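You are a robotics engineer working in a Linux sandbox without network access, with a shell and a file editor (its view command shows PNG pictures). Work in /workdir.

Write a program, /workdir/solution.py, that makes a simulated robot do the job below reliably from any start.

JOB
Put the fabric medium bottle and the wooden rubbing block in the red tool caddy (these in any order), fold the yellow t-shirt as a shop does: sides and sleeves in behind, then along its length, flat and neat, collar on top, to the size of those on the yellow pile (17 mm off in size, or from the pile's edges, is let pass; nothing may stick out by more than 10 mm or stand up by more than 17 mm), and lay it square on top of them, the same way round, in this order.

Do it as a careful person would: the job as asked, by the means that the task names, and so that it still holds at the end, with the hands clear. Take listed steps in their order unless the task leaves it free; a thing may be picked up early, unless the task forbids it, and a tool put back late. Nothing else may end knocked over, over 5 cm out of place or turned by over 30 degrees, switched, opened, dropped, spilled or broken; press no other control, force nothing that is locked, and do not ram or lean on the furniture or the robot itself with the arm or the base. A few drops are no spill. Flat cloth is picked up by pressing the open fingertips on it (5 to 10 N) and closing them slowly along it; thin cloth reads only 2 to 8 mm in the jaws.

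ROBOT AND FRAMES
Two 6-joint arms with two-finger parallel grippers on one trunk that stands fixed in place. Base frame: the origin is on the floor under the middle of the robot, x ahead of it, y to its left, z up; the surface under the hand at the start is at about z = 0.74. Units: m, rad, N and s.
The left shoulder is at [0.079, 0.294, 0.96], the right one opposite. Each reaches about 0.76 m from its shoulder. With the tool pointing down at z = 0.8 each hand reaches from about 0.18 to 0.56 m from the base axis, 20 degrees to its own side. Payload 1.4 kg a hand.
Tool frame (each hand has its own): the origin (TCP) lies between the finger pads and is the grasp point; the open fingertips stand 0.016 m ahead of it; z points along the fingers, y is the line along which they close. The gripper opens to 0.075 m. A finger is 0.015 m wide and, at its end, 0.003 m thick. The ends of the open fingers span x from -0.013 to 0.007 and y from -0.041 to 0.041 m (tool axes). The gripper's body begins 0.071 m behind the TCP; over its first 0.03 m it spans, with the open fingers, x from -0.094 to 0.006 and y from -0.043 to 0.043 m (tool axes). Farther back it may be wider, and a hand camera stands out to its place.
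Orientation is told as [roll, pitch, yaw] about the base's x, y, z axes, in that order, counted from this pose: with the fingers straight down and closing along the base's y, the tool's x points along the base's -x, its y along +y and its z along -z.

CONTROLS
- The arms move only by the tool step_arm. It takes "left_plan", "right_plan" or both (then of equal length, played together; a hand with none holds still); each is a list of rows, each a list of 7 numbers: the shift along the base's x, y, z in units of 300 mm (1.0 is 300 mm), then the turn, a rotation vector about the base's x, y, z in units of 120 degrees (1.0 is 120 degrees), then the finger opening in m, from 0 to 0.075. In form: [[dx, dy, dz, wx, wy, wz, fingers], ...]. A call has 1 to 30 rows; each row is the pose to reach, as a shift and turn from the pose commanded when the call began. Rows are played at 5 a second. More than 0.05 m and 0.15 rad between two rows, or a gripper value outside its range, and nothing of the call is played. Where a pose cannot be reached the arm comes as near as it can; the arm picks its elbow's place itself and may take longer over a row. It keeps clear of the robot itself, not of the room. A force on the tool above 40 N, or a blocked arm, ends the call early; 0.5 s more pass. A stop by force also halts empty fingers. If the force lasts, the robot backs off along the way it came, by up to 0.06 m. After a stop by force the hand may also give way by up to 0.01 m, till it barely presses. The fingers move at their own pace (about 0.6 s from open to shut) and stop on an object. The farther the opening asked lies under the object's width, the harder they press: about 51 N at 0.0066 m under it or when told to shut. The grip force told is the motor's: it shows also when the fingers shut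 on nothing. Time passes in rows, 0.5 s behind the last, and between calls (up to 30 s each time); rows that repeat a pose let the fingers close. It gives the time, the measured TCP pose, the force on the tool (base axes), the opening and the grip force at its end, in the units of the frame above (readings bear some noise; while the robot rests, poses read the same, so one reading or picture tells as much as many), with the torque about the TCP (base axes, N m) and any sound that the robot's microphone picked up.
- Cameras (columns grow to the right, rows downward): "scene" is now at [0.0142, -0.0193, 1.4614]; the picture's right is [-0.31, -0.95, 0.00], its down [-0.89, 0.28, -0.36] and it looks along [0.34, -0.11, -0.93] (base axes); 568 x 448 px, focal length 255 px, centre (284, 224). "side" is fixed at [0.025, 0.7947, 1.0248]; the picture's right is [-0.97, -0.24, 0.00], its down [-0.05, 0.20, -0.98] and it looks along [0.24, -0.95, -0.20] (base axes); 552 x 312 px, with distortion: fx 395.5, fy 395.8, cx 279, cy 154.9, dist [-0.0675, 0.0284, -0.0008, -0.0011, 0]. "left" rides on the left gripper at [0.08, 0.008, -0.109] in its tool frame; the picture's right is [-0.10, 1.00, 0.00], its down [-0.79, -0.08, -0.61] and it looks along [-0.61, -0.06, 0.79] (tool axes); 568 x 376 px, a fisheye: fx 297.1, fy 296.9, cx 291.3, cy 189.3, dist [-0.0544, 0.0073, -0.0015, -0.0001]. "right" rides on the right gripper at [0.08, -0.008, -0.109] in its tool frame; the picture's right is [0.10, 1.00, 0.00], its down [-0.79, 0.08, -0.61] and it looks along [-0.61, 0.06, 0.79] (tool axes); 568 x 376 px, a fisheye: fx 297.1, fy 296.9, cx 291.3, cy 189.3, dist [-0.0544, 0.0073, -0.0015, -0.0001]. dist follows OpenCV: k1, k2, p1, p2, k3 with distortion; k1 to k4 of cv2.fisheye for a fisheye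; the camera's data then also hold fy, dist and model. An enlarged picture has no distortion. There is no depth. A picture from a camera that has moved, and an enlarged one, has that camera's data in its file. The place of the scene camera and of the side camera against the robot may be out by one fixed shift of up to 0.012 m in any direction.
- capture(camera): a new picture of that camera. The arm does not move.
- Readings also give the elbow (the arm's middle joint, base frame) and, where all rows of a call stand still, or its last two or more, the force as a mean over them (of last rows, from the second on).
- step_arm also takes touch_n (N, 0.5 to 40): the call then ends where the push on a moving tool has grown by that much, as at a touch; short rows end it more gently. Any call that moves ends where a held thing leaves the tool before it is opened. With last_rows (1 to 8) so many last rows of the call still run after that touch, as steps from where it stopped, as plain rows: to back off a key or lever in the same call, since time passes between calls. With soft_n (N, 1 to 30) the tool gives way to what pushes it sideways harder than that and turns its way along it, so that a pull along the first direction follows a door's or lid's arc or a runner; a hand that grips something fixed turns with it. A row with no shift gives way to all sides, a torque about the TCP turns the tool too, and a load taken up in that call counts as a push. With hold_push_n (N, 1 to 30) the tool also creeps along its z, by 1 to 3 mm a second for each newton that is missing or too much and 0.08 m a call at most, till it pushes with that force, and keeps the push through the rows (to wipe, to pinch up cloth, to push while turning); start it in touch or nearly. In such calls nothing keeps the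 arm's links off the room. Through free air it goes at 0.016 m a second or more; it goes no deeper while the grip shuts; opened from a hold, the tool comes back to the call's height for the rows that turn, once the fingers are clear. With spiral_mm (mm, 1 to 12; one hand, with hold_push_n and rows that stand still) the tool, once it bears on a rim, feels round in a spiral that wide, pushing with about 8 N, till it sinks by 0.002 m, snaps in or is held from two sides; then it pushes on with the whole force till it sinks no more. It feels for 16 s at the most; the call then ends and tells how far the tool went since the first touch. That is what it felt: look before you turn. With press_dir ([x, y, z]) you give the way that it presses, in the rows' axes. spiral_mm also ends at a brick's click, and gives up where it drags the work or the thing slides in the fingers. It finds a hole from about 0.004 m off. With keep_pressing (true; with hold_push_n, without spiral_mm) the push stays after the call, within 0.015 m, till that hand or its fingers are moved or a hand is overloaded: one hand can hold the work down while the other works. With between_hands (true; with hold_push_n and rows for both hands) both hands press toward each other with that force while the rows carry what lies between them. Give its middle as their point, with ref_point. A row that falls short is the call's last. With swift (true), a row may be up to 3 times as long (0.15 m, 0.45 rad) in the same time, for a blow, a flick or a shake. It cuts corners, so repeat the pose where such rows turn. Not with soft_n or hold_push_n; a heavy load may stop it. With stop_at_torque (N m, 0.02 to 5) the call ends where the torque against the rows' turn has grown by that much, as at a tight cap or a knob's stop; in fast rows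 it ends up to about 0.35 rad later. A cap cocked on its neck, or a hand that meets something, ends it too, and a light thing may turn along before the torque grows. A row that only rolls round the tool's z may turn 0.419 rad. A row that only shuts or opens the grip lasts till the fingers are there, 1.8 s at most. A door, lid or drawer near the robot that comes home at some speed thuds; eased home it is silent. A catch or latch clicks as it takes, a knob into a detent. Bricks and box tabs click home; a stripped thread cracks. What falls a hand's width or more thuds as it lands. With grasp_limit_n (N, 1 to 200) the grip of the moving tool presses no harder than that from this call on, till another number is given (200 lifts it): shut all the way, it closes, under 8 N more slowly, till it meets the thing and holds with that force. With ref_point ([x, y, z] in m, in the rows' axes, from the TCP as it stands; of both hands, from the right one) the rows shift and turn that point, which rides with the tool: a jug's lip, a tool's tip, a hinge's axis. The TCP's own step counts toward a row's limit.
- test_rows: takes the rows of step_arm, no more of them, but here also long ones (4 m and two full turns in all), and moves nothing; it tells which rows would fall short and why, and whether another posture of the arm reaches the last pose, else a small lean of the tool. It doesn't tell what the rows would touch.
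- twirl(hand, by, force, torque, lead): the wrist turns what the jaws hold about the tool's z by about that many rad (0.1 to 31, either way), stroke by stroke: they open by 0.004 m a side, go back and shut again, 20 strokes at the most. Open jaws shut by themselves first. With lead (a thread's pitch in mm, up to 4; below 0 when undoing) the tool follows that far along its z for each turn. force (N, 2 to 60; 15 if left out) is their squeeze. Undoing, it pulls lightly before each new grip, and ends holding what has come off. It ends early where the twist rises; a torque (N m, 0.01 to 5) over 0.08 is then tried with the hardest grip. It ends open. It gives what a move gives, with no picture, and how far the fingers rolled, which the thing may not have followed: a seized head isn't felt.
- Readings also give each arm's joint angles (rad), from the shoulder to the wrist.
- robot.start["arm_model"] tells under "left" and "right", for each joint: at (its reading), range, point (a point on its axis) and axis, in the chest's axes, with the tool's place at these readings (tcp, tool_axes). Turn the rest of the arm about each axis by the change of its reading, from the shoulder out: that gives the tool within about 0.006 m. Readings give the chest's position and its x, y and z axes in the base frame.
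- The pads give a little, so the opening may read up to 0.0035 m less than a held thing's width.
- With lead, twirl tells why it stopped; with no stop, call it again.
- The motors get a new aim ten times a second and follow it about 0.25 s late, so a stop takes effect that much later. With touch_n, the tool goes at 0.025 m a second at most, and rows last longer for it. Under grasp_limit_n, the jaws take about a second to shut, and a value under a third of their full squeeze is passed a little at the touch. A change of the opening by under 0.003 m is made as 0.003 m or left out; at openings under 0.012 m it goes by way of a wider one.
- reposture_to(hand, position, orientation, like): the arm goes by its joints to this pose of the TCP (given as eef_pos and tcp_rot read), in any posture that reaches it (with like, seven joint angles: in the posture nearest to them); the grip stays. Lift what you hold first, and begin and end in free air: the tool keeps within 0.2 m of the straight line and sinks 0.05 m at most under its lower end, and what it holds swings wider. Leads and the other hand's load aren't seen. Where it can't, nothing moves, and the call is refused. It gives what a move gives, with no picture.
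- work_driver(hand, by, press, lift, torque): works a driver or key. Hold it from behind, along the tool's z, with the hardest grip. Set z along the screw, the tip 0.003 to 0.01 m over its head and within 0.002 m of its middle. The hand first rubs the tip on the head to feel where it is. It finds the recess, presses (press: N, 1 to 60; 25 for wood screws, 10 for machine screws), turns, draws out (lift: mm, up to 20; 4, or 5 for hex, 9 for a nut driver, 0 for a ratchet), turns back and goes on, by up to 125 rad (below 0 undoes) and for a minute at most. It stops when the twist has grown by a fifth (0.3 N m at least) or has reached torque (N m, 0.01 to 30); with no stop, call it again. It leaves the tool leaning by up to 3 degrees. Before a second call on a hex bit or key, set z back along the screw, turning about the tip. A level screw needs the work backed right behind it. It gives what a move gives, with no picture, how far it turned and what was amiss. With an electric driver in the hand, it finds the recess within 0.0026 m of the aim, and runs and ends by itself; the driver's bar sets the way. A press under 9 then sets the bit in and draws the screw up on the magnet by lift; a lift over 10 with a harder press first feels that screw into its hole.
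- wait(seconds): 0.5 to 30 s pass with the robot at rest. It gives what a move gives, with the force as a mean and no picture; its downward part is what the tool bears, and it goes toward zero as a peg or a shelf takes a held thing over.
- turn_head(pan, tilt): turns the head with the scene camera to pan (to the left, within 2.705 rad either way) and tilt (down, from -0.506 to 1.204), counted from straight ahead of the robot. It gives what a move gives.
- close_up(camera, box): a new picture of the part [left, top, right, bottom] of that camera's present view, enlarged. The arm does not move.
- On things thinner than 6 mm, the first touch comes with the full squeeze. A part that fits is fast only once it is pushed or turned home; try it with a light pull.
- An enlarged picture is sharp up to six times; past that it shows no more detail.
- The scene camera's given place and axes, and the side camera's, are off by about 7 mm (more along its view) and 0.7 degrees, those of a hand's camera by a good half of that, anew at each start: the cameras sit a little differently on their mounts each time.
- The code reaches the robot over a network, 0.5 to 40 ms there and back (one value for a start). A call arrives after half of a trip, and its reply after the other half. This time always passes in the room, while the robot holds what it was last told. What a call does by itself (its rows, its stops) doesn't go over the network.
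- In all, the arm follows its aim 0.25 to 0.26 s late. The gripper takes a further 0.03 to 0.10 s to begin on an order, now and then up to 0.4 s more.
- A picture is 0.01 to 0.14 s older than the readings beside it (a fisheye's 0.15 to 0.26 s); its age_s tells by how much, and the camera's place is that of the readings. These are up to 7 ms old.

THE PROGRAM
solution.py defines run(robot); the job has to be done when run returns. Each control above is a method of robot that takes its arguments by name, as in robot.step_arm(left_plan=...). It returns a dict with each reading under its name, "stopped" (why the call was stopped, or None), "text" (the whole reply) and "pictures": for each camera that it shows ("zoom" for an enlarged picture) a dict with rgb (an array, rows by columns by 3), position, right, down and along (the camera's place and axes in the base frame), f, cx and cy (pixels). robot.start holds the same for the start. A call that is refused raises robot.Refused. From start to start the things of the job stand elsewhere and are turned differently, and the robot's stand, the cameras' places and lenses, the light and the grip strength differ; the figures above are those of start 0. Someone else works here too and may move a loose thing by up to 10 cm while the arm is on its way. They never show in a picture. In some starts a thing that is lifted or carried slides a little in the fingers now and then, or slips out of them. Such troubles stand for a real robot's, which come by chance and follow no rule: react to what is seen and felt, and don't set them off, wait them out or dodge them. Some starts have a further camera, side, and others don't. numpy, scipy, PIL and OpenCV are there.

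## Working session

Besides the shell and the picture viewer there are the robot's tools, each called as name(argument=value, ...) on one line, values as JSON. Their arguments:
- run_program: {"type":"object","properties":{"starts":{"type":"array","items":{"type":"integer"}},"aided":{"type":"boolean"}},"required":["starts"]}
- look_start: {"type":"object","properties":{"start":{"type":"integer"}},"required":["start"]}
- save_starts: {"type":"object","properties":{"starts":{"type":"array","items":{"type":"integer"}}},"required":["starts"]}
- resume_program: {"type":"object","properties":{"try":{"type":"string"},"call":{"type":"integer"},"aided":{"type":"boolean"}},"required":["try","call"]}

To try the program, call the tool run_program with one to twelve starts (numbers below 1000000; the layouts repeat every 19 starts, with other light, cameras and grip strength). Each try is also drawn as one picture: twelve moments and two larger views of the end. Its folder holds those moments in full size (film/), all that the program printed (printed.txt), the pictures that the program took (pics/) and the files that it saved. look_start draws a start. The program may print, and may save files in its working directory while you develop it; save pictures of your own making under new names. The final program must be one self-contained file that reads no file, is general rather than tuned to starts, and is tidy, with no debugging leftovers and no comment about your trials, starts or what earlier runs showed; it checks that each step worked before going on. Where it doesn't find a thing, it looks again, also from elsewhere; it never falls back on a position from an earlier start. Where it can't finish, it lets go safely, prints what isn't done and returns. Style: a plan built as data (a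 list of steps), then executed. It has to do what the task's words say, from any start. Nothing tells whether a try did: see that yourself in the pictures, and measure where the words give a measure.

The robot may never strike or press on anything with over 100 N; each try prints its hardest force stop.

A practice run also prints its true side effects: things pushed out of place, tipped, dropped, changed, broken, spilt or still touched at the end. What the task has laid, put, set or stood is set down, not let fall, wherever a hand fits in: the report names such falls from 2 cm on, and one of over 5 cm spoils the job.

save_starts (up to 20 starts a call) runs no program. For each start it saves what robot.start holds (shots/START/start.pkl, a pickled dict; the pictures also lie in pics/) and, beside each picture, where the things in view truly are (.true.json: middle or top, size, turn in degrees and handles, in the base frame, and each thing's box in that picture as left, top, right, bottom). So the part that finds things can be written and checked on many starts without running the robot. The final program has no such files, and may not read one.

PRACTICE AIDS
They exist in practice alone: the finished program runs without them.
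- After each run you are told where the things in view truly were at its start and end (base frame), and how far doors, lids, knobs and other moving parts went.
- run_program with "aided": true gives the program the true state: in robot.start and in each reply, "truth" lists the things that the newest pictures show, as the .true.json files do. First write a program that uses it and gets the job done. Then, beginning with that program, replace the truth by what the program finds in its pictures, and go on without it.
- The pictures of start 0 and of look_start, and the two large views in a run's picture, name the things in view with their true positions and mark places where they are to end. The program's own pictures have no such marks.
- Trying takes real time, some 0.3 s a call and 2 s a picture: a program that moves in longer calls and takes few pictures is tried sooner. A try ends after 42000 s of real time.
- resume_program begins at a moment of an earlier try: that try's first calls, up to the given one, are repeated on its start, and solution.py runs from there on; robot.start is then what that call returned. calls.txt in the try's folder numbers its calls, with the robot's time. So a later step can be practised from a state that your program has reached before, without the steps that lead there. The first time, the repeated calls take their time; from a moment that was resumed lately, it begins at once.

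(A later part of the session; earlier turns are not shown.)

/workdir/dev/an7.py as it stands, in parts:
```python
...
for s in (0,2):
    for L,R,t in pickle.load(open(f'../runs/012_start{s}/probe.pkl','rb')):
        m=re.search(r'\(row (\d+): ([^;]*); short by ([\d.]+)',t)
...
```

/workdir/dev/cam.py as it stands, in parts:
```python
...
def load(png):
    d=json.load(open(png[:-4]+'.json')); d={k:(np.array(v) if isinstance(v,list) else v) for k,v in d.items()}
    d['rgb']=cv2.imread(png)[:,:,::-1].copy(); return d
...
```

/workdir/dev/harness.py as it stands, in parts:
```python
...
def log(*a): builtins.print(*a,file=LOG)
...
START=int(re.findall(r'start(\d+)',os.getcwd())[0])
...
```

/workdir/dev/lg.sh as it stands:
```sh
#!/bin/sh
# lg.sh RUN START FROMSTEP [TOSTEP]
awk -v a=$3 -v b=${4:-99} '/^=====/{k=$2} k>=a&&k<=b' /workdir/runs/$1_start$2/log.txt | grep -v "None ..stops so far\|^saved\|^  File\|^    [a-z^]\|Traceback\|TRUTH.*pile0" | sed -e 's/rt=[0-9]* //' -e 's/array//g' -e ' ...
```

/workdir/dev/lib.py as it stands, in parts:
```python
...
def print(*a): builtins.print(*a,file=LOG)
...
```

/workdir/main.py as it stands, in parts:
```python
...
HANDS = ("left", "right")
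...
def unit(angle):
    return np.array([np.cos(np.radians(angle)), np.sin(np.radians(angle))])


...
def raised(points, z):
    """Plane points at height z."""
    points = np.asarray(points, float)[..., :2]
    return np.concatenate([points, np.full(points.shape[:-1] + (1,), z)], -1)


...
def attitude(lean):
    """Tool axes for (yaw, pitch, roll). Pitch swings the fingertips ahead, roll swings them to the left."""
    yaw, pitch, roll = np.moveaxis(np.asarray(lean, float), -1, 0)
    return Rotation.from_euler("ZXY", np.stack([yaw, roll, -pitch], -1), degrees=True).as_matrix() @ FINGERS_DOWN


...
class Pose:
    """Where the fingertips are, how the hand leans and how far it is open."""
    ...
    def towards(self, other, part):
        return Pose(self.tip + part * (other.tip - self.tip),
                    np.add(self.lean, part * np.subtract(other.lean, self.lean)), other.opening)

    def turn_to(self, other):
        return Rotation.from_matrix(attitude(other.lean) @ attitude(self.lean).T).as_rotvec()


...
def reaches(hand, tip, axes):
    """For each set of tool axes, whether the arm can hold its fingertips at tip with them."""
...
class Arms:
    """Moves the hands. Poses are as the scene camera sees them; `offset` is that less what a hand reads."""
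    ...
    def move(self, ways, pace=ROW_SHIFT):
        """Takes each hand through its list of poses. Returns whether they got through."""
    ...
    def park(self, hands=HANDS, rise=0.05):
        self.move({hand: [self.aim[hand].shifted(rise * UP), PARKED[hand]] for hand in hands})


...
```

View /workdir/dev/t.png

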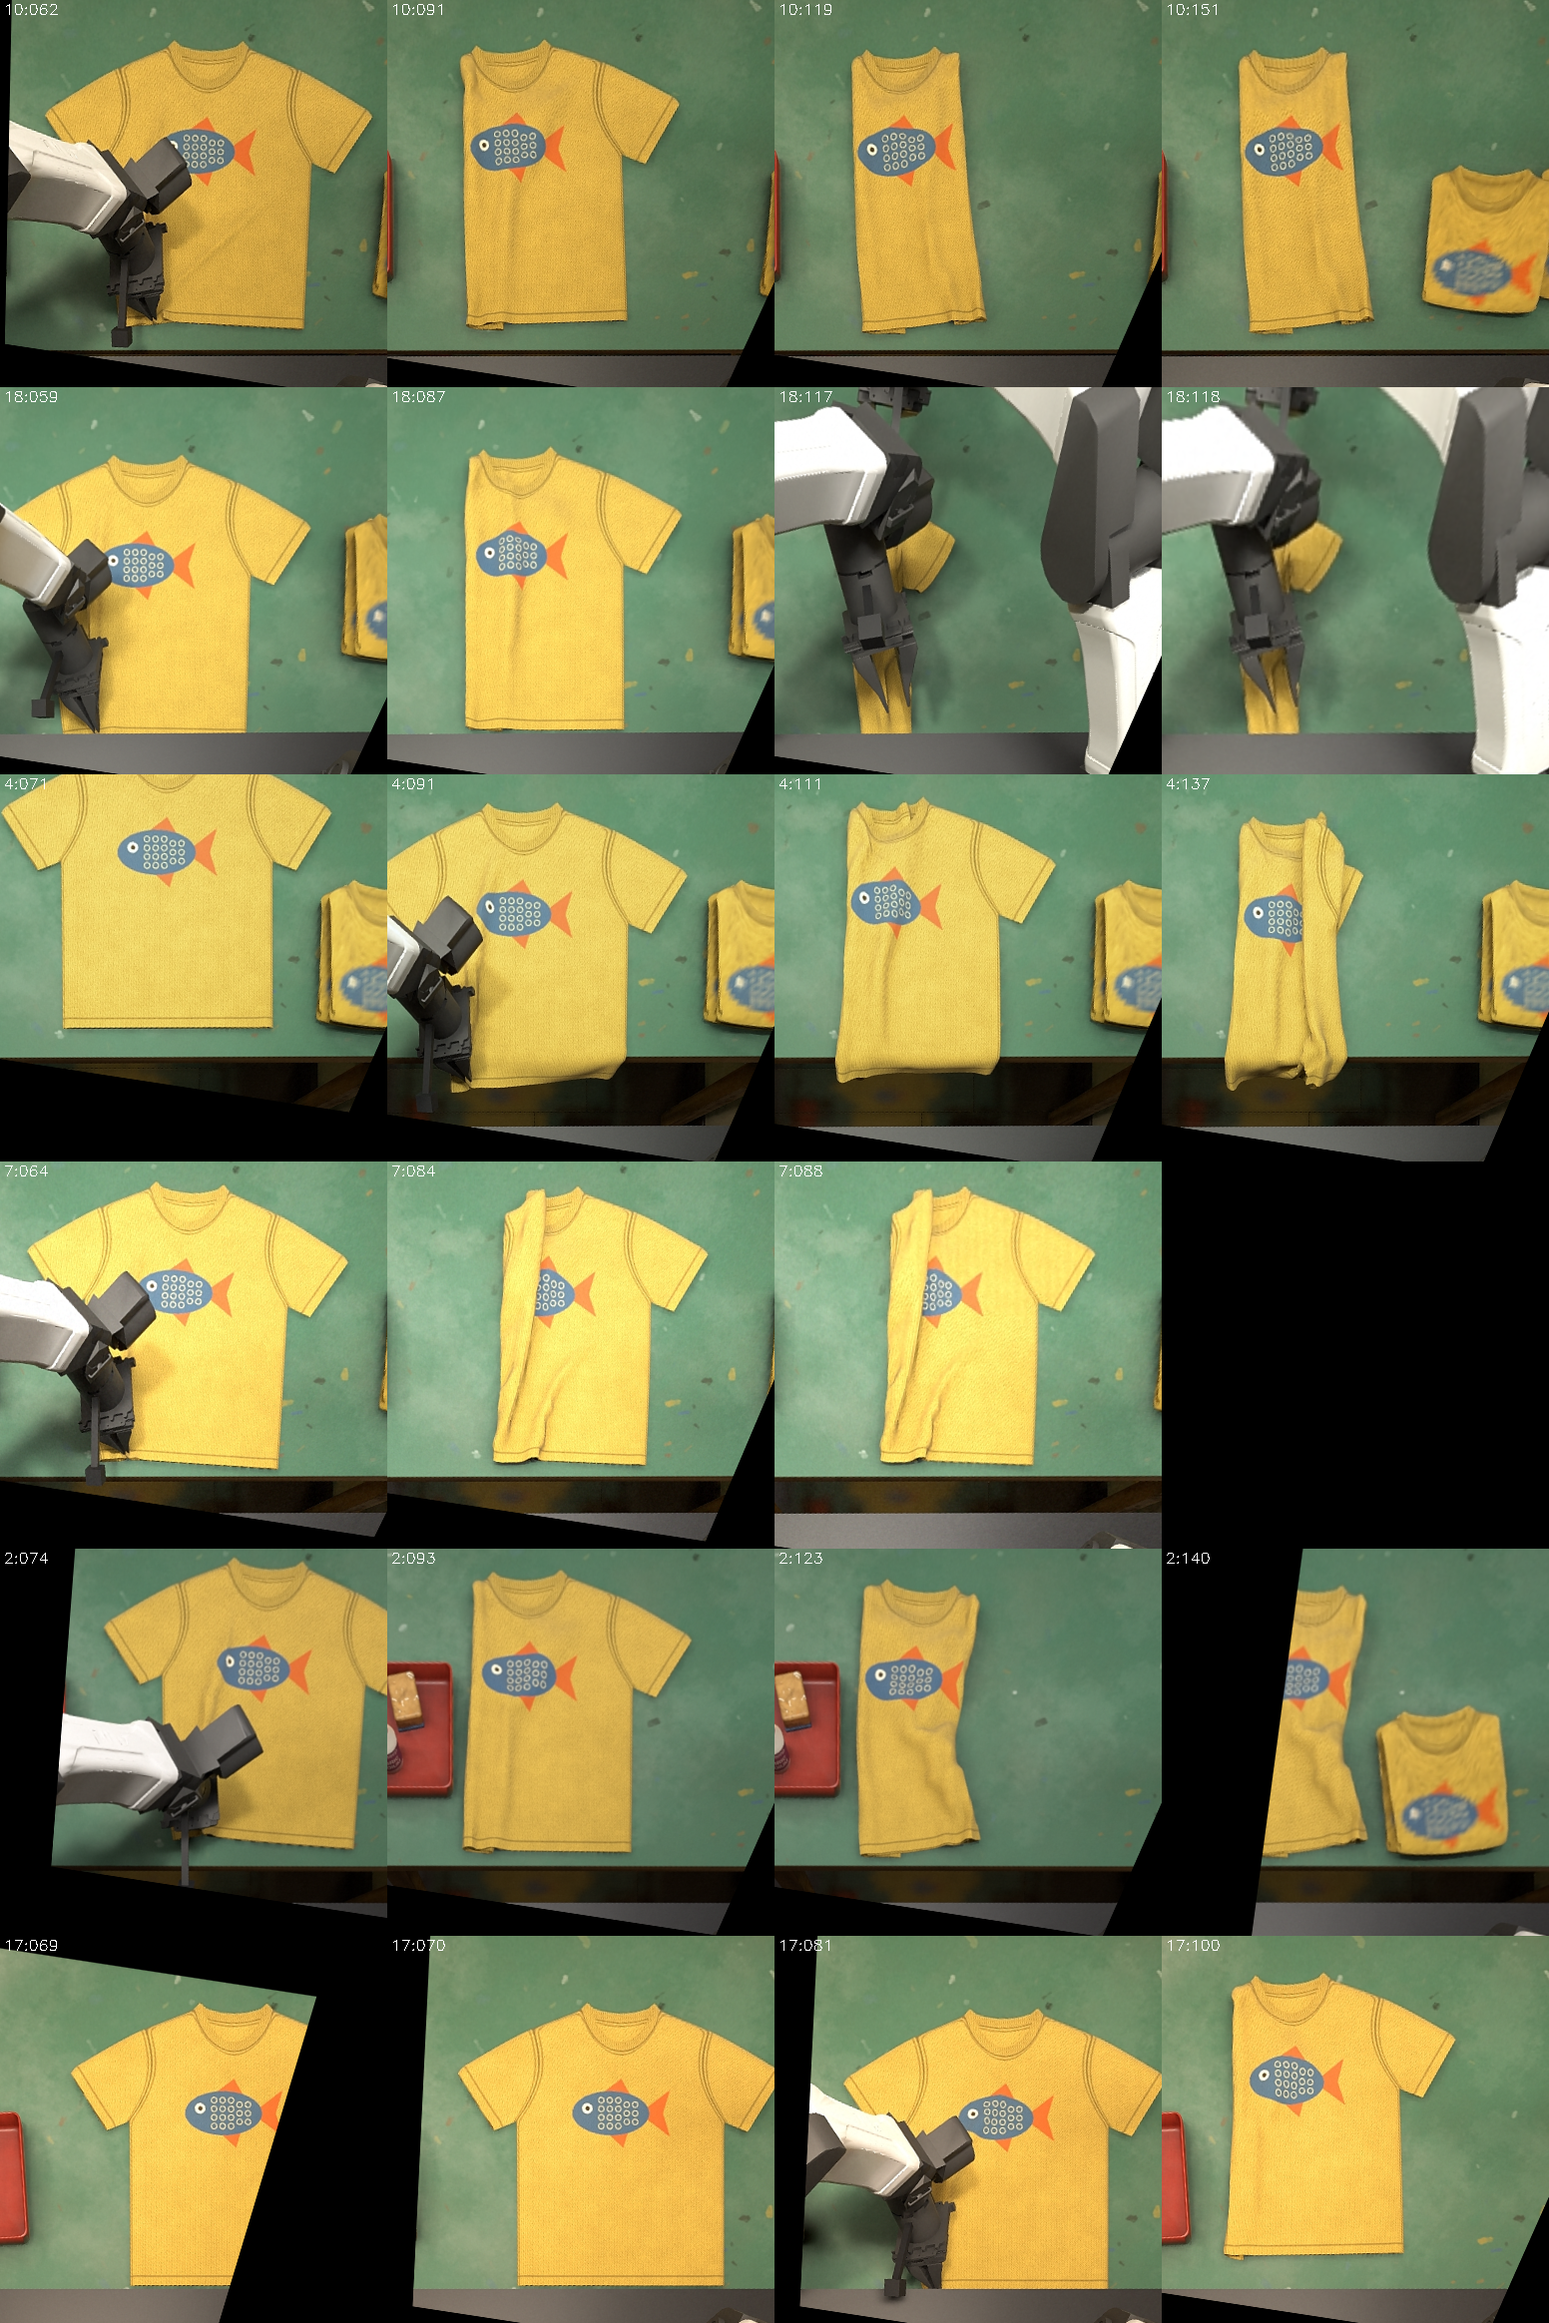

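```bash
cd /workdir && export W=200; echo 7; dev/lg.sh 014 7 3 3 | tail -22; echo 18; dev/lg.sh 014 18 4 4 | tail -22; echo 4;  dev/lg.sh 014 4 4 4 | tail -20; echo 2;  dev/lg.sh 014 2 4 4 | tail -28
```

```text
7
 > register (([ 0.0086, -0.0023, 0.0099, -0.023 , -0.0302, 0.0049]), 490)
#57 t=77.2 pinch<fold_left_side n=3 R p=[ 0.6629 -0.0832 0.7561] e=[ 3 -3 4] lean=[-3 37 -1] F=[-1.0, -1.6, 5.9] w=0.0449 g=0.0
#58 t=77.9 settle<pinch n=1 R p=[ 0.6667 -0.0794 0.7556] e=[10 -2 8] lean=[-3 39 0] F=[7.1, 1.5, 6.0] w=0.0449 g=0.0
#59 t=78.6 settle<pinch n=1 R p=[ 0.6661 -0.0788 0.7551] e=[16 0 11] lean=[-3 40 0] F=[5.9, 0.9, 7.7] w=0.0449 g=0.1
#60 t=80.4 press<pinch n=6 R p=[ 0.666 -0.0786 0.7547] e=[16 0 6] lean=[-3 40 0] F=[5.4, 1.4, 9.5] w=0.0449 g=0.0
#61 t=85.9 grip<pinch n=1 R p=[ 0.6672 -0.0736 0.7544] e=[17 5 6] lean=[-3 41 1] F=[3.2, 1.8, 7.9] w=0.0037 g=8.6
#62 t=89.1 move<carry_cloth n=19 L p=[ 0.2883 -0.1177 0.8653] e=[0 0 0] lean=[ -3 11 -28] F=[-4.4, 4.3, -0.7] w=0.0039 g=15.0
#62 t=89.1 move<carry_cloth n=19 R p=[ 0.6598 -0.1318 0.8557] e=[0 0 0] lean=[-5 35 0] F=[-13.4, -5.2, -1.3] w=0.0037 g=8.2
 ! None ['right hand out of reach, approached as far as the arm can: row 12 (row 12: the arm would meet the other arm; short by 0.004 m and 0.0 rad)']
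#63 t=90.0 settle<turn_under n=1 L p=[ 0.2916 -0.1025 0.8504] e=[-1 3 -3] lean=[ -3 10 -27] F=[1.1, -2.2, 1.8] w=0.0039 g=14.7
#63 t=90.0 settle<turn_under n=1 R p=[ 0.6674 -0.1188 0.8449] e=[4 1 1] lean=[-5 36 0] F=[-13.8, -5.9, -0.2] w=0.0037 g=7.4
#64 t=90.7 settle<turn_under n=1 L p=[ 0.2956 -0.091 0.8371] e=[ 0 3 -4] lean=[ -3 10 -26] F=[1.9, -2.4, -0.4] w=0.0039 g=15.8
#64 t=90.7 settle<turn_under n=1 R p=[ 0.6729 -0.1082 0.8372] e=[6 0 5] lean=[-5 36 0] F=[-5.0, -2.2, 1.2] w=0.0037 g=7.9
#65 t=92.0 let_go<turn_under n=1 R p=[ 0.6745 -0.1082 0.8356] e=[0 0 0] lean=[-6 37 0] F=[-3.2, -1.4, 1.8] w=0.0236 g=0.0
 ! None ['right hand out of reach, approached as far as the arm can: row 1 (row 1: the arm would meet the other arm; short by 0.008 m and 0.0 rad)']
#66 t=95.7 move<let_go n=16 R p=[ 0.4201 -0.4263 1.2817] e=[ 0 -6 2] lean=[-18 80 1] F=[1.0, 0.1, -2.7] w=0.0447 g=0.0
#67 t=97.1 turn_under<fold_left_side n=4 L p=[ 0.2989 -0.1071 0.8404] e=[ 3 -13 -1] lean=[-4 0 -3] F=[-4.5, 5.8, -0.6] w=0.0037 g=14.4
#68 t=97.8 let_go<turn_under n=1 L p=[ 0.2901 -0.0848 0.837 ] e=[-6 1 -4] lean=[-4 -2 1] F=[6.5, -9.6, 0.3] w=0.0238 g=0.1
#69 t=101.4 move<let_go n=15 L p=[0.3704 0.4205 1.1137] e=[-10 1 -6] lean=[17 57 1] F=[-1.6, -1.7, -2.6] w=0.0449 g=0.1
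offsets {'left': ([ 0.0032, 0.0153, -0.0084]), 'right': ([ 0.0083, -0.0035, 0.0121])}
TRUTH (last seen) yellow t-shirt {'centre': [0.495, -0.165, 0.747], 'corners': [[0.265, -0.292, 0.742], [0.613, -0.384, 0.742], [0.695, -0.1, 0.742], [0.268, -0.05, 0.754]], 'top_z': 0.775, 'own_corne
TRUTH (last seen) pile {'centre': [0.44, -0.583, 0.771], 'yaw': -94.0, 'tilt': 0}
18
#85 t=114.8 settle<pinch n=1 R p=[ 0.5787 -0.1623 0.7494] e=[ 1 -1 -2] lean=[ 0 25 0] F=[8.8, 2.8, -0.4] w=0.0454 g=0.1
#86 t=116.6 press<pinch n=6 R p=[ 0.5789 -0.1626 0.7469] e=[ 2 -1 6] lean=[ 0 26 0] F=[-9.3, -2.5, 10.0] w=0.0456 g=0.2
#87 t=122.1 grip<pinch n=1 R p=[ 0.582 -0.1625 0.7469] e=[ 5 -1 6] lean=[-1 26 0] F=[-4.0, -0.7, 9.1] w=0.0041 g=15.4
#88 t=126.1 move<carry_cloth n=16 L p=[0.2028 0.0066 0.8988] e=[ 6 -4 -11] lean=[ 12 -39 -8] F=[-4.6, 2.4, -0.1] w=0.0029 g=58.0
#88 t=126.1 move<carry_cloth n=16 R p=[0.5821 0.009 0.9028] e=[-3 -1 -7] lean=[ 0 35 6] F=[11.9, 7.9, 0.7] w=0.0041 g=15.3
#89 t=126.8 move<carry_cloth n=15 L p=[0.1999 0.01 0.9021] e=[0 0 0] lean=[ 11 -40 -8] F=[-5.8, 3.1, 0.2] w=0.0029 g=57.8
#89 t=126.8 move<carry_cloth n=15 R p=[0.5816 0.0104 0.9043] e=[0 0 0] lean=[ 0 35 6] F=[12.0, 8.3, 1.3] w=0.0041 g=15.1
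 ! None ['left hand out of reach, approached as far as the arm can: row 1 (row 1: the arm would meet the other arm; short by 0.004 m and 0.105 rad)', 'right hand out of reach, approached as far as the
#90 t=127.7 settle<turn_under n=1 L p=[0.1973 0.0006 0.892 ] e=[-3 3 2] lean=[ 11 -40 -7] F=[-4.2, 4.9, 0.6] w=0.0029 g=58.5
#90 t=127.7 settle<turn_under n=1 R p=[ 0.582 -0.0036 0.8928] e=[ 0 -2 0] lean=[-1 36 6] F=[11.4, 7.7, 0.9] w=0.0041 g=16.1
#91 t=128.4 settle<turn_under n=1 L p=[ 0.1967 -0.0109 0.8798] e=[-3 3 2] lean=[ 11 -41 -7] F=[-3.6, 3.9, 1.1] w=0.0029 g=57.3
#91 t=128.4 settle<turn_under n=1 R p=[ 0.5816 -0.0161 0.8804] e=[ 0 -2 0] lean=[-2 35 5] F=[9.7, 6.9, 0.2] w=0.0041 g=15.7
#92 t=129.6 let_go<turn_under n=1 R p=[ 0.5854 -0.0212 0.8821] e=[4 0 2] lean=[-1 36 6] F=[9.2, 7.5, 0.6] w=0.024 g=0.0
#93 t=130.3 move<let_go n=15 R p=[ 0.5873 -0.0233 0.8878] e=[0 0 0] lean=[-1 37 6] F=[1.1, 1.7, -4.1] w=0.024 g=0.1
 ! None ['right hand out of reach, approached as far as the arm can: row 1 (row 1: the arm would meet the other arm; short by 0.025 m and 0.0 rad)']
#94 t=131.3 turn_under<fold_right_side n=2 L p=[ 0.1962 -0.0164 0.8803] e=[-4 -2 2] lean=[ 12 -34 -1] F=[0.1, 0.9, -3.6] w=0.0029 g=58.1
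#95 t=132.0 let_go<turn_under n=1 L p=[ 0.1969 -0.0234 0.8817] e=[-3 -1 4] lean=[ 12 -33 -1] F=[-4.9, 4.3, -0.5] w=0.024 g=0.1
#96 t=133.2 move<let_go n=26 L p=[ 0.1979 -0.0285 0.8953] e=[0 0 0] lean=[ 12 -43 -7] F=[-5.1, 3.8, 0.4] w=0.024 g=0.0
 ! None ['left hand out of reach, approached as far as the arm can: row 3 (row 3: the arm would meet the other arm; short by 0.005 m and 0.087 rad)']
offsets {'left': ([ 0.0135, 0.0102, -0.0021]), 'right': ([ 0.0121, -0.0029, -0.0003])}
TRUTH (last seen) yellow t-shirt {'centre': [0.389, -0.021, 0.754], 'corners': [[0.16, 0.01, 0.756], [0.168, -0.067, 0.755], [0.501, -0.13, 0.742], [0.584, 0.027, 0.748]], 'top_z': 0.788, 'own_corners
TRUTH (last seen) pile {'centre': [0.404, -0.485, 0.771], 'yaw': -91.0, 'tilt': 0}
4
#102 t=136.1 pinch<fold_right_side n=3 R p=[ 0.6323 -0.1898 0.76 ] e=[ 9 -6 8] lean=[-4 28 -1] F=[-5.2, -1.4, 23.1] w=0.0454 g=0.4
#103 t=136.8 settle<pinch n=1 R p=[ 0.6364 -0.1867 0.7583] e=[ 22 -10 14] lean=[-4 30 -2] F=[-6.1, -2.5, 26.8] w=0.0452 g=0.1
#104 t=137.5 settle<pinch n=1 R p=[ 0.6357 -0.185 0.7569] e=[ 33 -12 19] lean=[-4 33 -2] F=[-4.8, -5.6, 26.4] w=0.0452 g=0.0
#105 t=139.3 press<pinch n=6 R p=[ 0.6333 -0.1819 0.7614] e=[31 -8 6] lean=[-4 33 -1] F=[4.0, -1.8, 7.8] w=0.0454 g=0.0
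#106 t=140.8 grip<pinch n=1 R p=[ 0.6298 -0.179 0.7617] e=[27 -6 6] lean=[-4 32 -1] F=[0.1, -1.8, 8.5] w=0.0027 g=48.5
#107 t=142.8 move<carry_cloth n=24 L p=[ 0.2927 -0.0851 0.8453] e=[0 0 0] lean=[ -3 13 -18] F=[5.0, -4.7, -1.2] w=0.003 g=52.9
#107 t=142.8 move<carry_cloth n=24 R p=[ 0.6316 -0.1108 0.8315] e=[0 0 0] lean=[-3 28 2] F=[10.5, 3.5, -2.0] w=0.0027 g=48.2
 ! None ['right hand out of reach, approached as far as the arm can: row 7 (row 7: the arm would meet the other arm; short by 0.007 m and 0.017 rad)']
#108 t=143.6 settle<turn_under n=1 L p=[ 0.2885 -0.0903 0.8361] e=[-1 7 3] lean=[ -4 13 -16] F=[-4.2, 6.7, 0.2] w=0.003 g=53.1
#108 t=143.6 settle<turn_under n=1 R p=[ 0.6226 -0.1235 0.8178] e=[-6 -1 -2] lean=[-4 27 2] F=[12.9, 4.5, -1.4] w=0.0027 g=48.2
#109 t=144.3 settle<turn_under n=1 L p=[ 0.2847 -0.1009 0.8243] e=[-1 8 3] lean=[ -4 13 -16] F=[-3.3, 6.7, 0.4] w=0.003 g=52.8
#109 t=144.3 settle<turn_under n=1 R p=[ 0.6209 -0.1372 0.8066] e=[-5 -2 -1] lean=[-5 27 2] F=[11.5, 4.7, -3.1] w=0.0027 g=48.7
#110 t=145.0 let_go<turn_under n=1 R p=[ 0.6245 -0.1432 0.8088] e=[-1 0 1] lean=[-5 28 2] F=[10.8, 4.2, -1.0] w=0.0238 g=0.1
#111 t=148.5 move<let_go n=15 R p=[ 0.4226 -0.4252 1.2869] e=[ 3 -5 7] lean=[-17 81 1] F=[0.9, 0.6, -3.9] w=0.0446 g=0.0
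#112 t=149.6 turn_under<fold_right_side n=3 L p=[ 0.2902 -0.116 0.8252] e=[ 4 -7 4] lean=[-4 11 -2] F=[-3.2, 8.1, 0.6] w=0.003 g=53.4
#113 t=150.8 let_go<turn_under n=1 L p=[ 0.2858 -0.1133 0.8241] e=[0 4 3] lean=[-4 10 1] F=[-4.6, 10.9, -0.9] w=0.0239 g=0.1
#114 t=154.8 move<let_go n=17 L p=[0.3756 0.4271 1.1176] e=[-4 7 -2] lean=[17 59 1] F=[-2.3, -1.2, -3.8] w=0.045 g=0.0
offsets {'left': ([-0.0037, 0.0233, -0.0012]), 'right': ([0.0069, 0.0053, 0.0244])}
TRUTH (last seen) yellow t-shirt {'centre': [0.464, -0.077, 0.745], 'corners': [[0.273, -0.15, 0.705], [0.677, -0.127, 0.747], [0.673, -0.021, 0.742], [0.26, 0.024, 0.705]], 'top_z': 0.773, 'own_corne
TRUTH (last seen) pile {'centre': [0.444, -0.469, 0.771], 'yaw': -92.0, 'tilt': 0}
2
#80 t=118.2 pinch<fold_right_side n=3 L p=[ 0.2945 -0.1662 0.7543] e=[3 0 2] lean=[-3 3 -3] F=[-0.5, 0.8, 2.8] w=0.0455 g=0.1
#81 t=119.0 settle<pinch n=1 L p=[ 0.2925 -0.1653 0.7491] e=[ 3 1 -1] lean=[-3 3 -3] F=[3.5, -5.1, 0.6] w=0.0455 g=0.0
#82 t=119.7 settle<pinch n=1 L p=[ 0.2924 -0.167 0.75 ] e=[ 4 1 -3] lean=[-3 3 -3] F=[-2.2, 4.9, -0.3] w=0.0455 g=0.0
#83 t=121.7 press<pinch n=6 L p=[ 0.292 -0.167 0.7403] e=[3 1 6] lean=[-3 3 -3] F=[2.1, -6.3, 9.2] w=0.0437 g=0.6
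#84 t=123.2 grip<pinch n=1 L p=[ 0.2921 -0.169 0.7388] e=[ 4 -1 6] lean=[-2 3 -3] F=[4.1, -7.2, 9.3] w=0.0027 g=50.7
#85 t=124.4 move<carry_cloth n=3 L p=[ 0.2931 -0.1585 0.7421] e=[ 1 10 -8] lean=[ -1 2 -22] F=[2.7, -4.8, -2.9] w=0.0027 g=51.1
#86 t=127.7 move<pinch n=14 R p=[ 0.6516 -0.1894 0.7949] e=[-6 -3 -3] lean=[-3 32 -1] F=[-7.8, -2.4, -1.1] w=0.0453 g=0.0
#87 sight<pinch capture
 > register (([ 0.0154, -0.009 , 0.0038, -0.0214, 0.0349, -0.0127]), 692)
#88 t=129.0 pinch<fold_right_side n=3 R p=[ 0.6414 -0.1895 0.7476] e=[-17 -3 -4] lean=[-3 27 -1] F=[-0.1, -0.2, 2.2] w=0.0453 g=0.0
#89 t=129.8 settle<pinch n=1 R p=[ 0.6692 -0.1833 0.7603] e=[-1 -1 4] lean=[-3 30 0] F=[-6.2, -2.3, 3.4] w=0.0453 g=0.1
#90 t=130.5 settle<pinch n=1 R p=[ 0.6402 -0.1899 0.738 ] e=[-19 -4 -10] lean=[-3 26 -1] F=[10.0, 2.1, -0.1] w=0.0453 g=0.0
#91 t=132.3 press<pinch n=6 R p=[ 0.648 -0.1885 0.7446] e=[-11 -3 6] lean=[-3 28 -1] F=[7.3, 1.1, 7.7] w=0.0452 g=0.1
#92 t=137.9 grip<pinch n=1 R p=[ 0.6532 -0.1851 0.7441] e=[-6 0 6] lean=[-3 29 0] F=[-10.6, -1.3, 8.1] w=0.004 g=17.3
#93 t=142.9 move<carry_cloth n=21 L p=[ 0.297 -0.1416 0.7534] e=[3 7 0] lean=[ -3 9 -17] F=[-2.8, 6.3, 1.7] w=0.0027 g=50.7
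#93 t=142.9 move<carry_cloth n=21 R p=[ 0.6396 -0.1713 0.7477] e=[-18 -3 -5] lean=[-4 26 -1] F=[9.8, 3.4, 2.3] w=0.0039 g=17.1
#94 t=143.7 settle<turn_under n=1 L p=[ 0.2994 -0.1545 0.7544] e=[6 1 2] lean=[ -3 10 -18] F=[-2.8, 7.0, 2.1] w=0.0027 g=51.5
#94 t=143.7 settle<turn_under n=1 R p=[ 0.6471 -0.1655 0.7568] e=[-11 -2 -1] lean=[-3 28 0] F=[-13.6, -3.6, 1.4] w=0.0039 g=16.8
#95 t=144.4 settle<turn_under n=1 L p=[ 0.2977 -0.1468 0.7488] e=[ 4 3 -2] lean=[ -2 9 -17] F=[3.1, -5.0, -0.6] w=0.0027 g=51.2
#95 t=144.4 settle<turn_under n=1 R p=[ 0.6455 -0.1673 0.7537] e=[-12 -2 -1] lean=[-3 28 0] F=[-0.1, -0.1, 3.0] w=0.0039 g=16.4
#96 t=145.7 let_go<turn_under n=1 R p=[ 0.6428 -0.1738 0.7484] e=[-15 0 -6] lean=[-3 27 0] F=[11.7, 4.7, 0.1] w=0.024 g=0.4
#97 t=149.6 move<let_go n=16 R p=[ 0.4106 -0.4214 1.2757] e=[-9 -1 -4] lean=[-16 77 0] F=[-0.7, 1.6, -5.5] w=0.0449 g=0.1
#98 t=150.7 turn_under<fold_right_side n=3 L p=[ 0.3032 -0.1633 0.7522] e=[ 9 -13 1] lean=[-3 5 -3] F=[-5.3, 8.5, 1.4] w=0.0027 g=50.6
#99 t=152.0 let_go<turn_under n=1 L p=[ 0.2981 -0.1596 0.7516] e=[ 4 -2 0] lean=[-3 3 0] F=[-5.7, 12.8, 1.3] w=0.0236 g=0.0
#100 t=156.2 move<let_go n=18 L p=[0.3791 0.4283 1.1158] e=[-1 8 -4] lean=[18 60 -1] F=[-2.0, -0.6, -3.8] w=0.0447 g=0.1
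offsets {'left': ([ 0.0173, 0.0002, -0.0099]), 'right': ([ 0.0032, -0.0073, -0.0064])}
TRUTH (last seen) yellow t-shirt {'centre': [0.492, -0.088, 0.749], 'corners': [[0.262, -0.002, 0.752], [0.286, -0.189, 0.752], [0.659, -0.189, 0.746], [0.682, -0.008, 0.749]], 'top_z': 0.778, 'own_co
TRUTH (last seen) pile {'centre': [0.425, -0.682, 0.771], 'yaw': -87.0, 'tilt': 0}
```

```bash
cd /workdir
cat > solution.py <<'E'
import sys; sys.path.insert(0,'/workdir/dev')
from harness import *
from main import *
import json
def run(robot):
    a=Arms(robot); a.park(rise=0.0)
    rng=np.random.default_rng(START)
    U=rng.uniform
    a.move({'left':[Pose(np.array([.30,.15,.92]),np.array([0,0,-20]),0.0)],'right':[Pose(np.array([.58,-.25,.92]),np.array([0,40,0]),0.0)]})
    out=[]; t0=time.time()
    while len(out)<260 and time.time()-t0<240:
        if rng.random()<.75:
            th=U(-15,8); L=np.array([U(.21,.32),U(-.28,0),U(.75,1.1)]); R=L+raised(.375*unit(th),0)
            ll=np.array([U(-20,10),U(-30,20),U(-60,0)]); rl=np.array([th+U(-10,15),U(25,65),U(-10,30)])
        else:
            th=U(-20,15); c=np.array([U(.22,.55),U(-.35,0),U(.75,1.03)]); d=raised(U(.04,.075)*unit(th+90),0); L=c+d; R=c-d
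            ll=np.array([th-90+U(-10,30),U(0,60),U(-25,25)]); rl=np.array([th+90+U(-30,10),U(0,40),U(-25,25)])
        g={'left':Pose(L,ll,0.0),'right':Pose(R,rl,0.0)}
        rows=[{h:a.aim[h].towards(g[h],k/30) for h in HANDS} for k in range(1,31)]
        ok=[all(reaches(h,r[h].tip,attitude([r[h].lean]))[0] for h in HANDS) for r in rows]+[False]
        rows=rows[:ok.index(False)]
        if len(rows)<20: continue
        plans={h+'_plan':[[*(r[h].tcp-a.aim[h].tcp)/.3,*a.aim[h].turn_to(r[h])/np.radians(120),0.0] for r in rows] for h in HANDS}
        r=robot.test_rows(**plans)
        out.append(dict(rows=[[[*r_[h].tip,*r_[h].lean] for h in HANDS] for r_ in rows],text=r['text'],keys=[k for k in r]))
    pickle.dump(out,open('probe.pkl','wb')); log(len(out),time.time()-t0)
E
```

```text
(no output)
```

run_program(starts=[10,29,48,67,86,105], aided=true)

```text
start 10: the program ran to its end; ended at 29 s after 262 calls; force stops 0; side effects: none; picture: runs/015_start10/film.png
truly, at the start (base frame, m): fabric medium bottle middle [0.328, 0.014, 0.79], turned -85.0 degrees; tool caddy top [0.398, 0.195, 0.744], turned -90.0 degrees; wooden rubbing block middle [0.43, 0.013, 0.757], turned -71.0 degrees; yellow t-shirt middle [0.474, -0.19, 0.742], its own corners (two of the hem, then the upper outer ends) [[0.243, -0.023, 0.742], [0.243, -0.356, 0.742], [0.589, -0.442, 0.743], [0.589, 0.062, 0.743]], the middle of its top edge [0.677, -0.19, 0.742], 100% lying open; red tool caddy middle [0.398, 0.195, 0.76], turned -90.0 degrees; folded yellow t-shirt middle [0.368, -0.542, 0.771], turned -95.0 degrees; folded yellow t-shirt middle [0.378, -0.544, 0.75], turned -98.0 degrees
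truly, at the end (base frame, m): fabric medium bottle middle [0.328, 0.014, 0.79], turned -85.0 degrees; tool caddy top [0.398, 0.195, 0.744], turned -90.0 degrees; wooden rubbing block middle [0.43, 0.013, 0.757], turned -71.0 degrees; yellow t-shirt middle [0.474, -0.19, 0.742], its own corners (two of the hem, then the upper outer ends) [[0.243, -0.023, 0.742], [0.243, -0.356, 0.742], [0.589, -0.442, 0.743], [0.589, 0.062, 0.743]], the middle of its top edge [0.677, -0.19, 0.742], 100% lying open; red tool caddy middle [0.398, 0.195, 0.76], turned -90.0 degrees; folded yellow t-shirt middle [0.368, -0.542, 0.771], turned -95.0 degrees; folded yellow t-shirt middle [0.378, -0.544, 0.75], turned -98.0 degrees

start 29: the program ran to its end; ended at 33 s after 262 calls; force stops 0; side effects: none; picture: runs/015_start29/film.png
truly, at the start (base frame, m): fabric medium bottle middle [0.328, 0.014, 0.79], turned -85.0 degrees; tool caddy top [0.398, 0.195, 0.744], turned -90.0 degrees; wooden rubbing block middle [0.43, 0.013, 0.757], turned -71.0 degrees; yellow t-shirt middle [0.474, -0.19, 0.742], its own corners (two of the hem, then the upper outer ends) [[0.243, -0.023, 0.742], [0.243, -0.356, 0.742], [0.589, -0.442, 0.743], [0.589, 0.062, 0.743]], the middle of its top edge [0.677, -0.19, 0.742], 100% lying open; red tool caddy middle [0.398, 0.195, 0.76], turned -90.0 degrees
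truly, at the end (base frame, m): fabric medium bottle middle [0.328, 0.014, 0.79], turned -85.0 degrees; tool caddy top [0.398, 0.195, 0.744], turned -90.0 degrees; wooden rubbing block middle [0.43, 0.013, 0.757], turned -71.0 degrees; yellow t-shirt middle [0.474, -0.19, 0.742], its own corners (two of the hem, then the upper outer ends) [[0.243, -0.023, 0.742], [0.243, -0.356, 0.742], [0.589, -0.442, 0.743], [0.589, 0.062, 0.743]], the middle of its top edge [0.677, -0.19, 0.742], 100% lying open; red tool caddy middle [0.398, 0.195, 0.76], turned -90.0 degrees; folded yellow t-shirt middle [0.368, -0.542, 0.771], turned -95.0 degrees; folded yellow t-shirt middle [0.378, -0.544, 0.75], turned -98.0 degrees

start 48: the program ran to its end; ended at 27 s after 262 calls; force stops 0; side effects: none; picture: runs/015_start48/film.png
truly, at the start (base frame, m): fabric medium bottle middle [0.328, 0.014, 0.79], turned -85.0 degrees; tool caddy top [0.398, 0.195, 0.744], turned -90.0 degrees; wooden rubbing block middle [0.43, 0.013, 0.757], turned -71.0 degrees; yellow t-shirt middle [0.474, -0.19, 0.742], its own corners (two of the hem, then the upper outer ends) [[0.243, -0.023, 0.742], [0.243, -0.356, 0.742], [0.589, -0.442, 0.743], [0.589, 0.062, 0.743]], the middle of its top edge [0.677, -0.19, 0.742], 100% lying open; red tool caddy middle [0.398, 0.195, 0.76], turned -90.0 degrees
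truly, at the end (base frame, m): fabric medium bottle middle [0.328, 0.014, 0.79], turned -85.0 degrees; tool caddy top [0.398, 0.195, 0.744], turned -90.0 degrees; wooden rubbing block middle [0.43, 0.013, 0.757], turned -71.0 degrees; yellow t-shirt middle [0.474, -0.19, 0.742], its own corners (two of the hem, then the upper outer ends) [[0.243, -0.023, 0.742], [0.243, -0.356, 0.742], [0.589, -0.442, 0.743], [0.589, 0.062, 0.743]], the middle of its top edge [0.677, -0.19, 0.742], 100% lying open; red tool caddy middle [0.398, 0.195, 0.76], turned -90.0 degrees; folded yellow t-shirt middle [0.368, -0.542, 0.771], turned -95.0 degrees; folded yellow t-shirt middle [0.378, -0.544, 0.75], turned -98.0 degrees

start 67: the program ran to its end; ended at 30 s after 262 calls; force stops 0; side effects: none; picture: runs/015_start67/film.png
truly, at the start (base frame, m): fabric medium bottle middle [0.328, 0.014, 0.79], turned -85.0 degrees; tool caddy top [0.398, 0.195, 0.744], turned -90.0 degrees; wooden rubbing block middle [0.43, 0.013, 0.757], turned -71.0 degrees; yellow t-shirt middle [0.474, -0.19, 0.742], its own corners (two of the hem, then the upper outer ends) [[0.243, -0.023, 0.742], [0.243, -0.356, 0.742], [0.589, -0.442, 0.743], [0.589, 0.062, 0.743]], the middle of its top edge [0.677, -0.19, 0.742], 100% lying open; red tool caddy middle [0.398, 0.195, 0.76], turned -90.0 degrees; folded yellow t-shirt middle [0.368, -0.542, 0.771], turned -95.0 degrees; folded yellow t-shirt middle [0.378, -0.544, 0.75], turned -98.0 degrees
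truly, at the end (base frame, m): fabric medium bottle middle [0.328, 0.014, 0.79], turned -85.0 degrees; tool caddy top [0.398, 0.195, 0.744], turned -90.0 degrees; wooden rubbing block middle [0.43, 0.013, 0.757], turned -71.0 degrees; yellow t-shirt middle [0.474, -0.19, 0.742], its own corners (two of the hem, then the upper outer ends) [[0.243, -0.023, 0.742], [0.243, -0.356, 0.742], [0.589, -0.442, 0.743], [0.589, 0.062, 0.743]], the middle of its top edge [0.677, -0.19, 0.742], 100% lying open; red tool caddy middle [0.398, 0.195, 0.76], turned -90.0 degrees; folded yellow t-shirt middle [0.368, -0.542, 0.771], turned -95.0 degrees; folded yellow t-shirt middle [0.378, -0.544, 0.75], turned -98.0 degrees

start 86: the program ran to its end; ended at 34 s after 262 calls; force stops 0; side effects: none; picture: runs/015_start86/film.png
truly, at the start (base frame, m): fabric medium bottle middle [0.328, 0.014, 0.79], turned -85.0 degrees; tool caddy top [0.398, 0.195, 0.744], turned -90.0 degrees; wooden rubbing block middle [0.43, 0.013, 0.757], turned -71.0 degrees; yellow t-shirt middle [0.474, -0.19, 0.742], its own corners (two of the hem, then the upper outer ends) [[0.243, -0.023, 0.742], [0.243, -0.356, 0.742], [0.589, -0.442, 0.743], [0.589, 0.063, 0.743]], the middle of its top edge [0.677, -0.19, 0.742], 100% lying open; red tool caddy middle [0.398, 0.195, 0.76], turned -90.0 degrees
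truly, at the end (base frame, m): fabric medium bottle middle [0.328, 0.014, 0.79], turned -85.0 degrees; tool caddy top [0.398, 0.195, 0.744], turned -90.0 degrees; wooden rubbing block middle [0.43, 0.013, 0.757], turned -71.0 degrees; yellow t-shirt middle [0.474, -0.19, 0.742], its own corners (two of the hem, then the upper outer ends) [[0.243, -0.023, 0.742], [0.243, -0.356, 0.742], [0.589, -0.442, 0.743], [0.589, 0.063, 0.743]], the middle of its top edge [0.677, -0.19, 0.742], 100% lying open; red tool caddy middle [0.398, 0.195, 0.76], turned -90.0 degrees; folded yellow t-shirt middle [0.368, -0.542, 0.771], turned -95.0 degrees; folded yellow t-shirt middle [0.378, -0.544, 0.75], turned -98.0 degrees

start 105: the program ran to its end; ended at 28 s after 262 calls; force stops 0; side effects: none; picture: runs/015_start105/film.png
truly, at the start (base frame, m): fabric medium bottle middle [0.328, 0.014, 0.79], turned -85.0 degrees; tool caddy top [0.398, 0.195, 0.744], turned -90.0 degrees; wooden rubbing block middle [0.43, 0.013, 0.757], turned -71.0 degrees; yellow t-shirt middle [0.474, -0.19, 0.742], its own corners (two of the hem, then the upper outer ends) [[0.243, -0.023, 0.742], [0.243, -0.356, 0.742], [0.589, -0.442, 0.743], [0.589, 0.062, 0.743]], the middle of its top edge [0.677, -0.19, 0.742], 100% lying open; red tool caddy middle [0.398, 0.195, 0.76], turned -90.0 degrees
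truly, at the end (base frame, m): fabric medium bottle middle [0.328, 0.014, 0.79], turned -85.0 degrees; tool caddy top [0.398, 0.195, 0.744], turned -90.0 degrees; wooden rubbing block middle [0.43, 0.013, 0.757], turned -71.0 degrees; yellow t-shirt middle [0.474, -0.19, 0.742], its own corners (two of the hem, then the upper outer ends) [[0.243, -0.023, 0.742], [0.243, -0.356, 0.742], [0.589, -0.442, 0.743], [0.589, 0.062, 0.743]], the middle of its top edge [0.677, -0.19, 0.742], 100% lying open; red tool caddy middle [0.398, 0.195, 0.76], turned -90.0 degrees; folded yellow t-shirt middle [0.368, -0.542, 0.771], turned -95.0 degrees; folded yellow t-shirt middle [0.378, -0.544, 0.75], turned -98.0 degrees
```

```bash
cd /workdir && python3 - <<'E'
import pickle,re,collections,glob
D=[d for f in glob.glob('runs/015_*/probe.pkl') for d in pickle.load(open(f,'rb'))]
print(len(D),D[0]['keys'])
c=collections.Counter(re.sub(r'[-\d.]+','#',d['text'])[:330] for d in D)
for k,v in c.most_common(7): print(v,repr(k))
print([d['text'] for d in D if 'other arm' in d['text']][3])
E
cat dev/kin.py | head -50
```

```text
1560 ['stopped', 'text', 'every row is in reach', 'truth', 'pictures']
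1463 'every row is in reach'
14 'left hand would fall short: row # (row #: the arm would meet the other arm; short by # m and # rad; another posture of the arm reaches the last pose)'
9 'left hand would fall short: row #, #, # (row #: the arm would meet the other arm; short by # m and # rad; another posture of the arm reaches the last pose)\nright hand would fall short: row #, # (row #: the arm would meet the other arm; short by # m and # rad; another posture of the arm reaches the last pose)'
9 'left hand would fall short: row #, # (row #: the arm would meet the other arm; short by # m and # rad; another posture of the arm reaches the last pose)\nright hand would fall short: row # (row #: the arm would meet the other arm; short by # m and # rad; another posture of the arm reaches the last pose)'
8 "left hand would fall short: row #, # (row #: the arm would meet the robot's body; short by # m and # rad; no clear posture reaches the last pose from here; it does with the tool turned by [#, #, #] rad about the base axes)"
8 'left hand would fall short: row #, #, # (row #: the arm would meet the other arm; short by # m and # rad; another posture of the arm reaches the last pose)\nright hand would fall short: row # (row #: the arm would meet the other arm; short by # m and # rad; another posture of the arm reaches the last pose)'
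5 "left hand would fall short: row #, #, #, # (row #: the arm would meet the robot's body; short by # m and # rad; no clear posture reaches the last pose from here; it does with the tool turned by [#, #, #] rad about the base axes)"
right hand would fall short: row 30 (row 30: the arm would meet the other arm; short by 0.006 m and 0.017 rad; another posture of the arm reaches the last pose)
import numpy as np
from scipy.spatial.transform import Rotation as Rot
DOWN=np.diag([-1.,1.,-1.])
def rot(yaw=0.,pitch=0.,roll=0.):
    """yaw about base z; pitch>0 leans finger tips outward (toward tool's body side)"""
    return (Rot.from_euler('z',yaw)*Rot.from_euler('y',-pitch)*Rot.from_euler('x',roll)).as_matrix()@DOWN
LO=np.array([-2.583,-1.536,0.035,-1.536,0.035,-2.059]);HI=np.array([3.019,2.059,3.054,1.536,3.107,2.059])
def ik(side,p,R):
    s=1 if side=='left' else -1
    w=np.asarray(p)+R@np.array([-0.044,0,-0.1663])-np.array([0.06,0.3*s,0.96])
    az=np.arctan2(w[1],w[0]); r=np.hypot(w[0],w[1])-0.02
    M=Rot.from_euler('z',-az).as_matrix()@R@DOWN
    # M = Ry(a) Rx(b) Rz(c)
    a,b,c=Rot.from_matrix(M).as_euler('YXZ')
    r4=r+0.074*np.sin(a); z4=w[2]+0.074*np.cos(a)
    L1=0.264;L2=np.hypot(0.245,0.06);d=np.hypot(r4,z4)
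    slack=L1+L2-d
    ce=np.clip((d*d-L1*L1-L2*L2)/(2*L1*L2),-1,1);e=np.arccos(ce)
    q2=np.arctan2(r4,z4)-np.arctan2(L2*np.sin(e),L1+L2*np.cos(e))
    q3=e+np.arctan2(0.06,0.245)
    q4=a+np.pi-q2-q3
    q=np.array([-s*az,q2,q3,q4,np.pi/2+s*b,s*c])
    return q,slack,float(min((q-LO).min(),(HI-q).min()))
if __name__=='__main__':
    import pickle
    d=pickle.load(open('shots/0/start.pkl','rb'))
    for side in('left','right'):
        R=Rot.from_euler('xyz',d[side+'_tcp_rot']).as_matrix()@DOWN
        print(ik(side,d[side+'_eef_pos'],R),d[side+'_joint angles'])
    # reach map: max x for each y, for tool yaw/pitch
    print('right hand, z=0.756; x range per y')
    for yaw,pitch in [(0,0),(0,20),(0,35),(90,0),(90,25),(90,-25),(-90,0),(-90,25),(-90,-25),(180,0),(180,-30),(45,30),(30,35)]:
        out=[]
        for y in np.arange(-0.7,0.31,0.1):
            ok=[x for x in np.arange(0.15,0.85,0.005) if (lambda r:r[1]>0.008 and r[2]>0.03)(ik('right',[x,y,0.756],rot(np.radians(yaw),np.radians(pitch))))]
            out.append('%.2f-%.2f'%(min(ok),max(ok)) if ok else '    -    ')
        print('%4d %3d '%(yaw,pitch),' '.join(out))
    print('         ',' '.join('%9.1f'%y for y in np.arange(-0.7,0.31,0.1)))
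```

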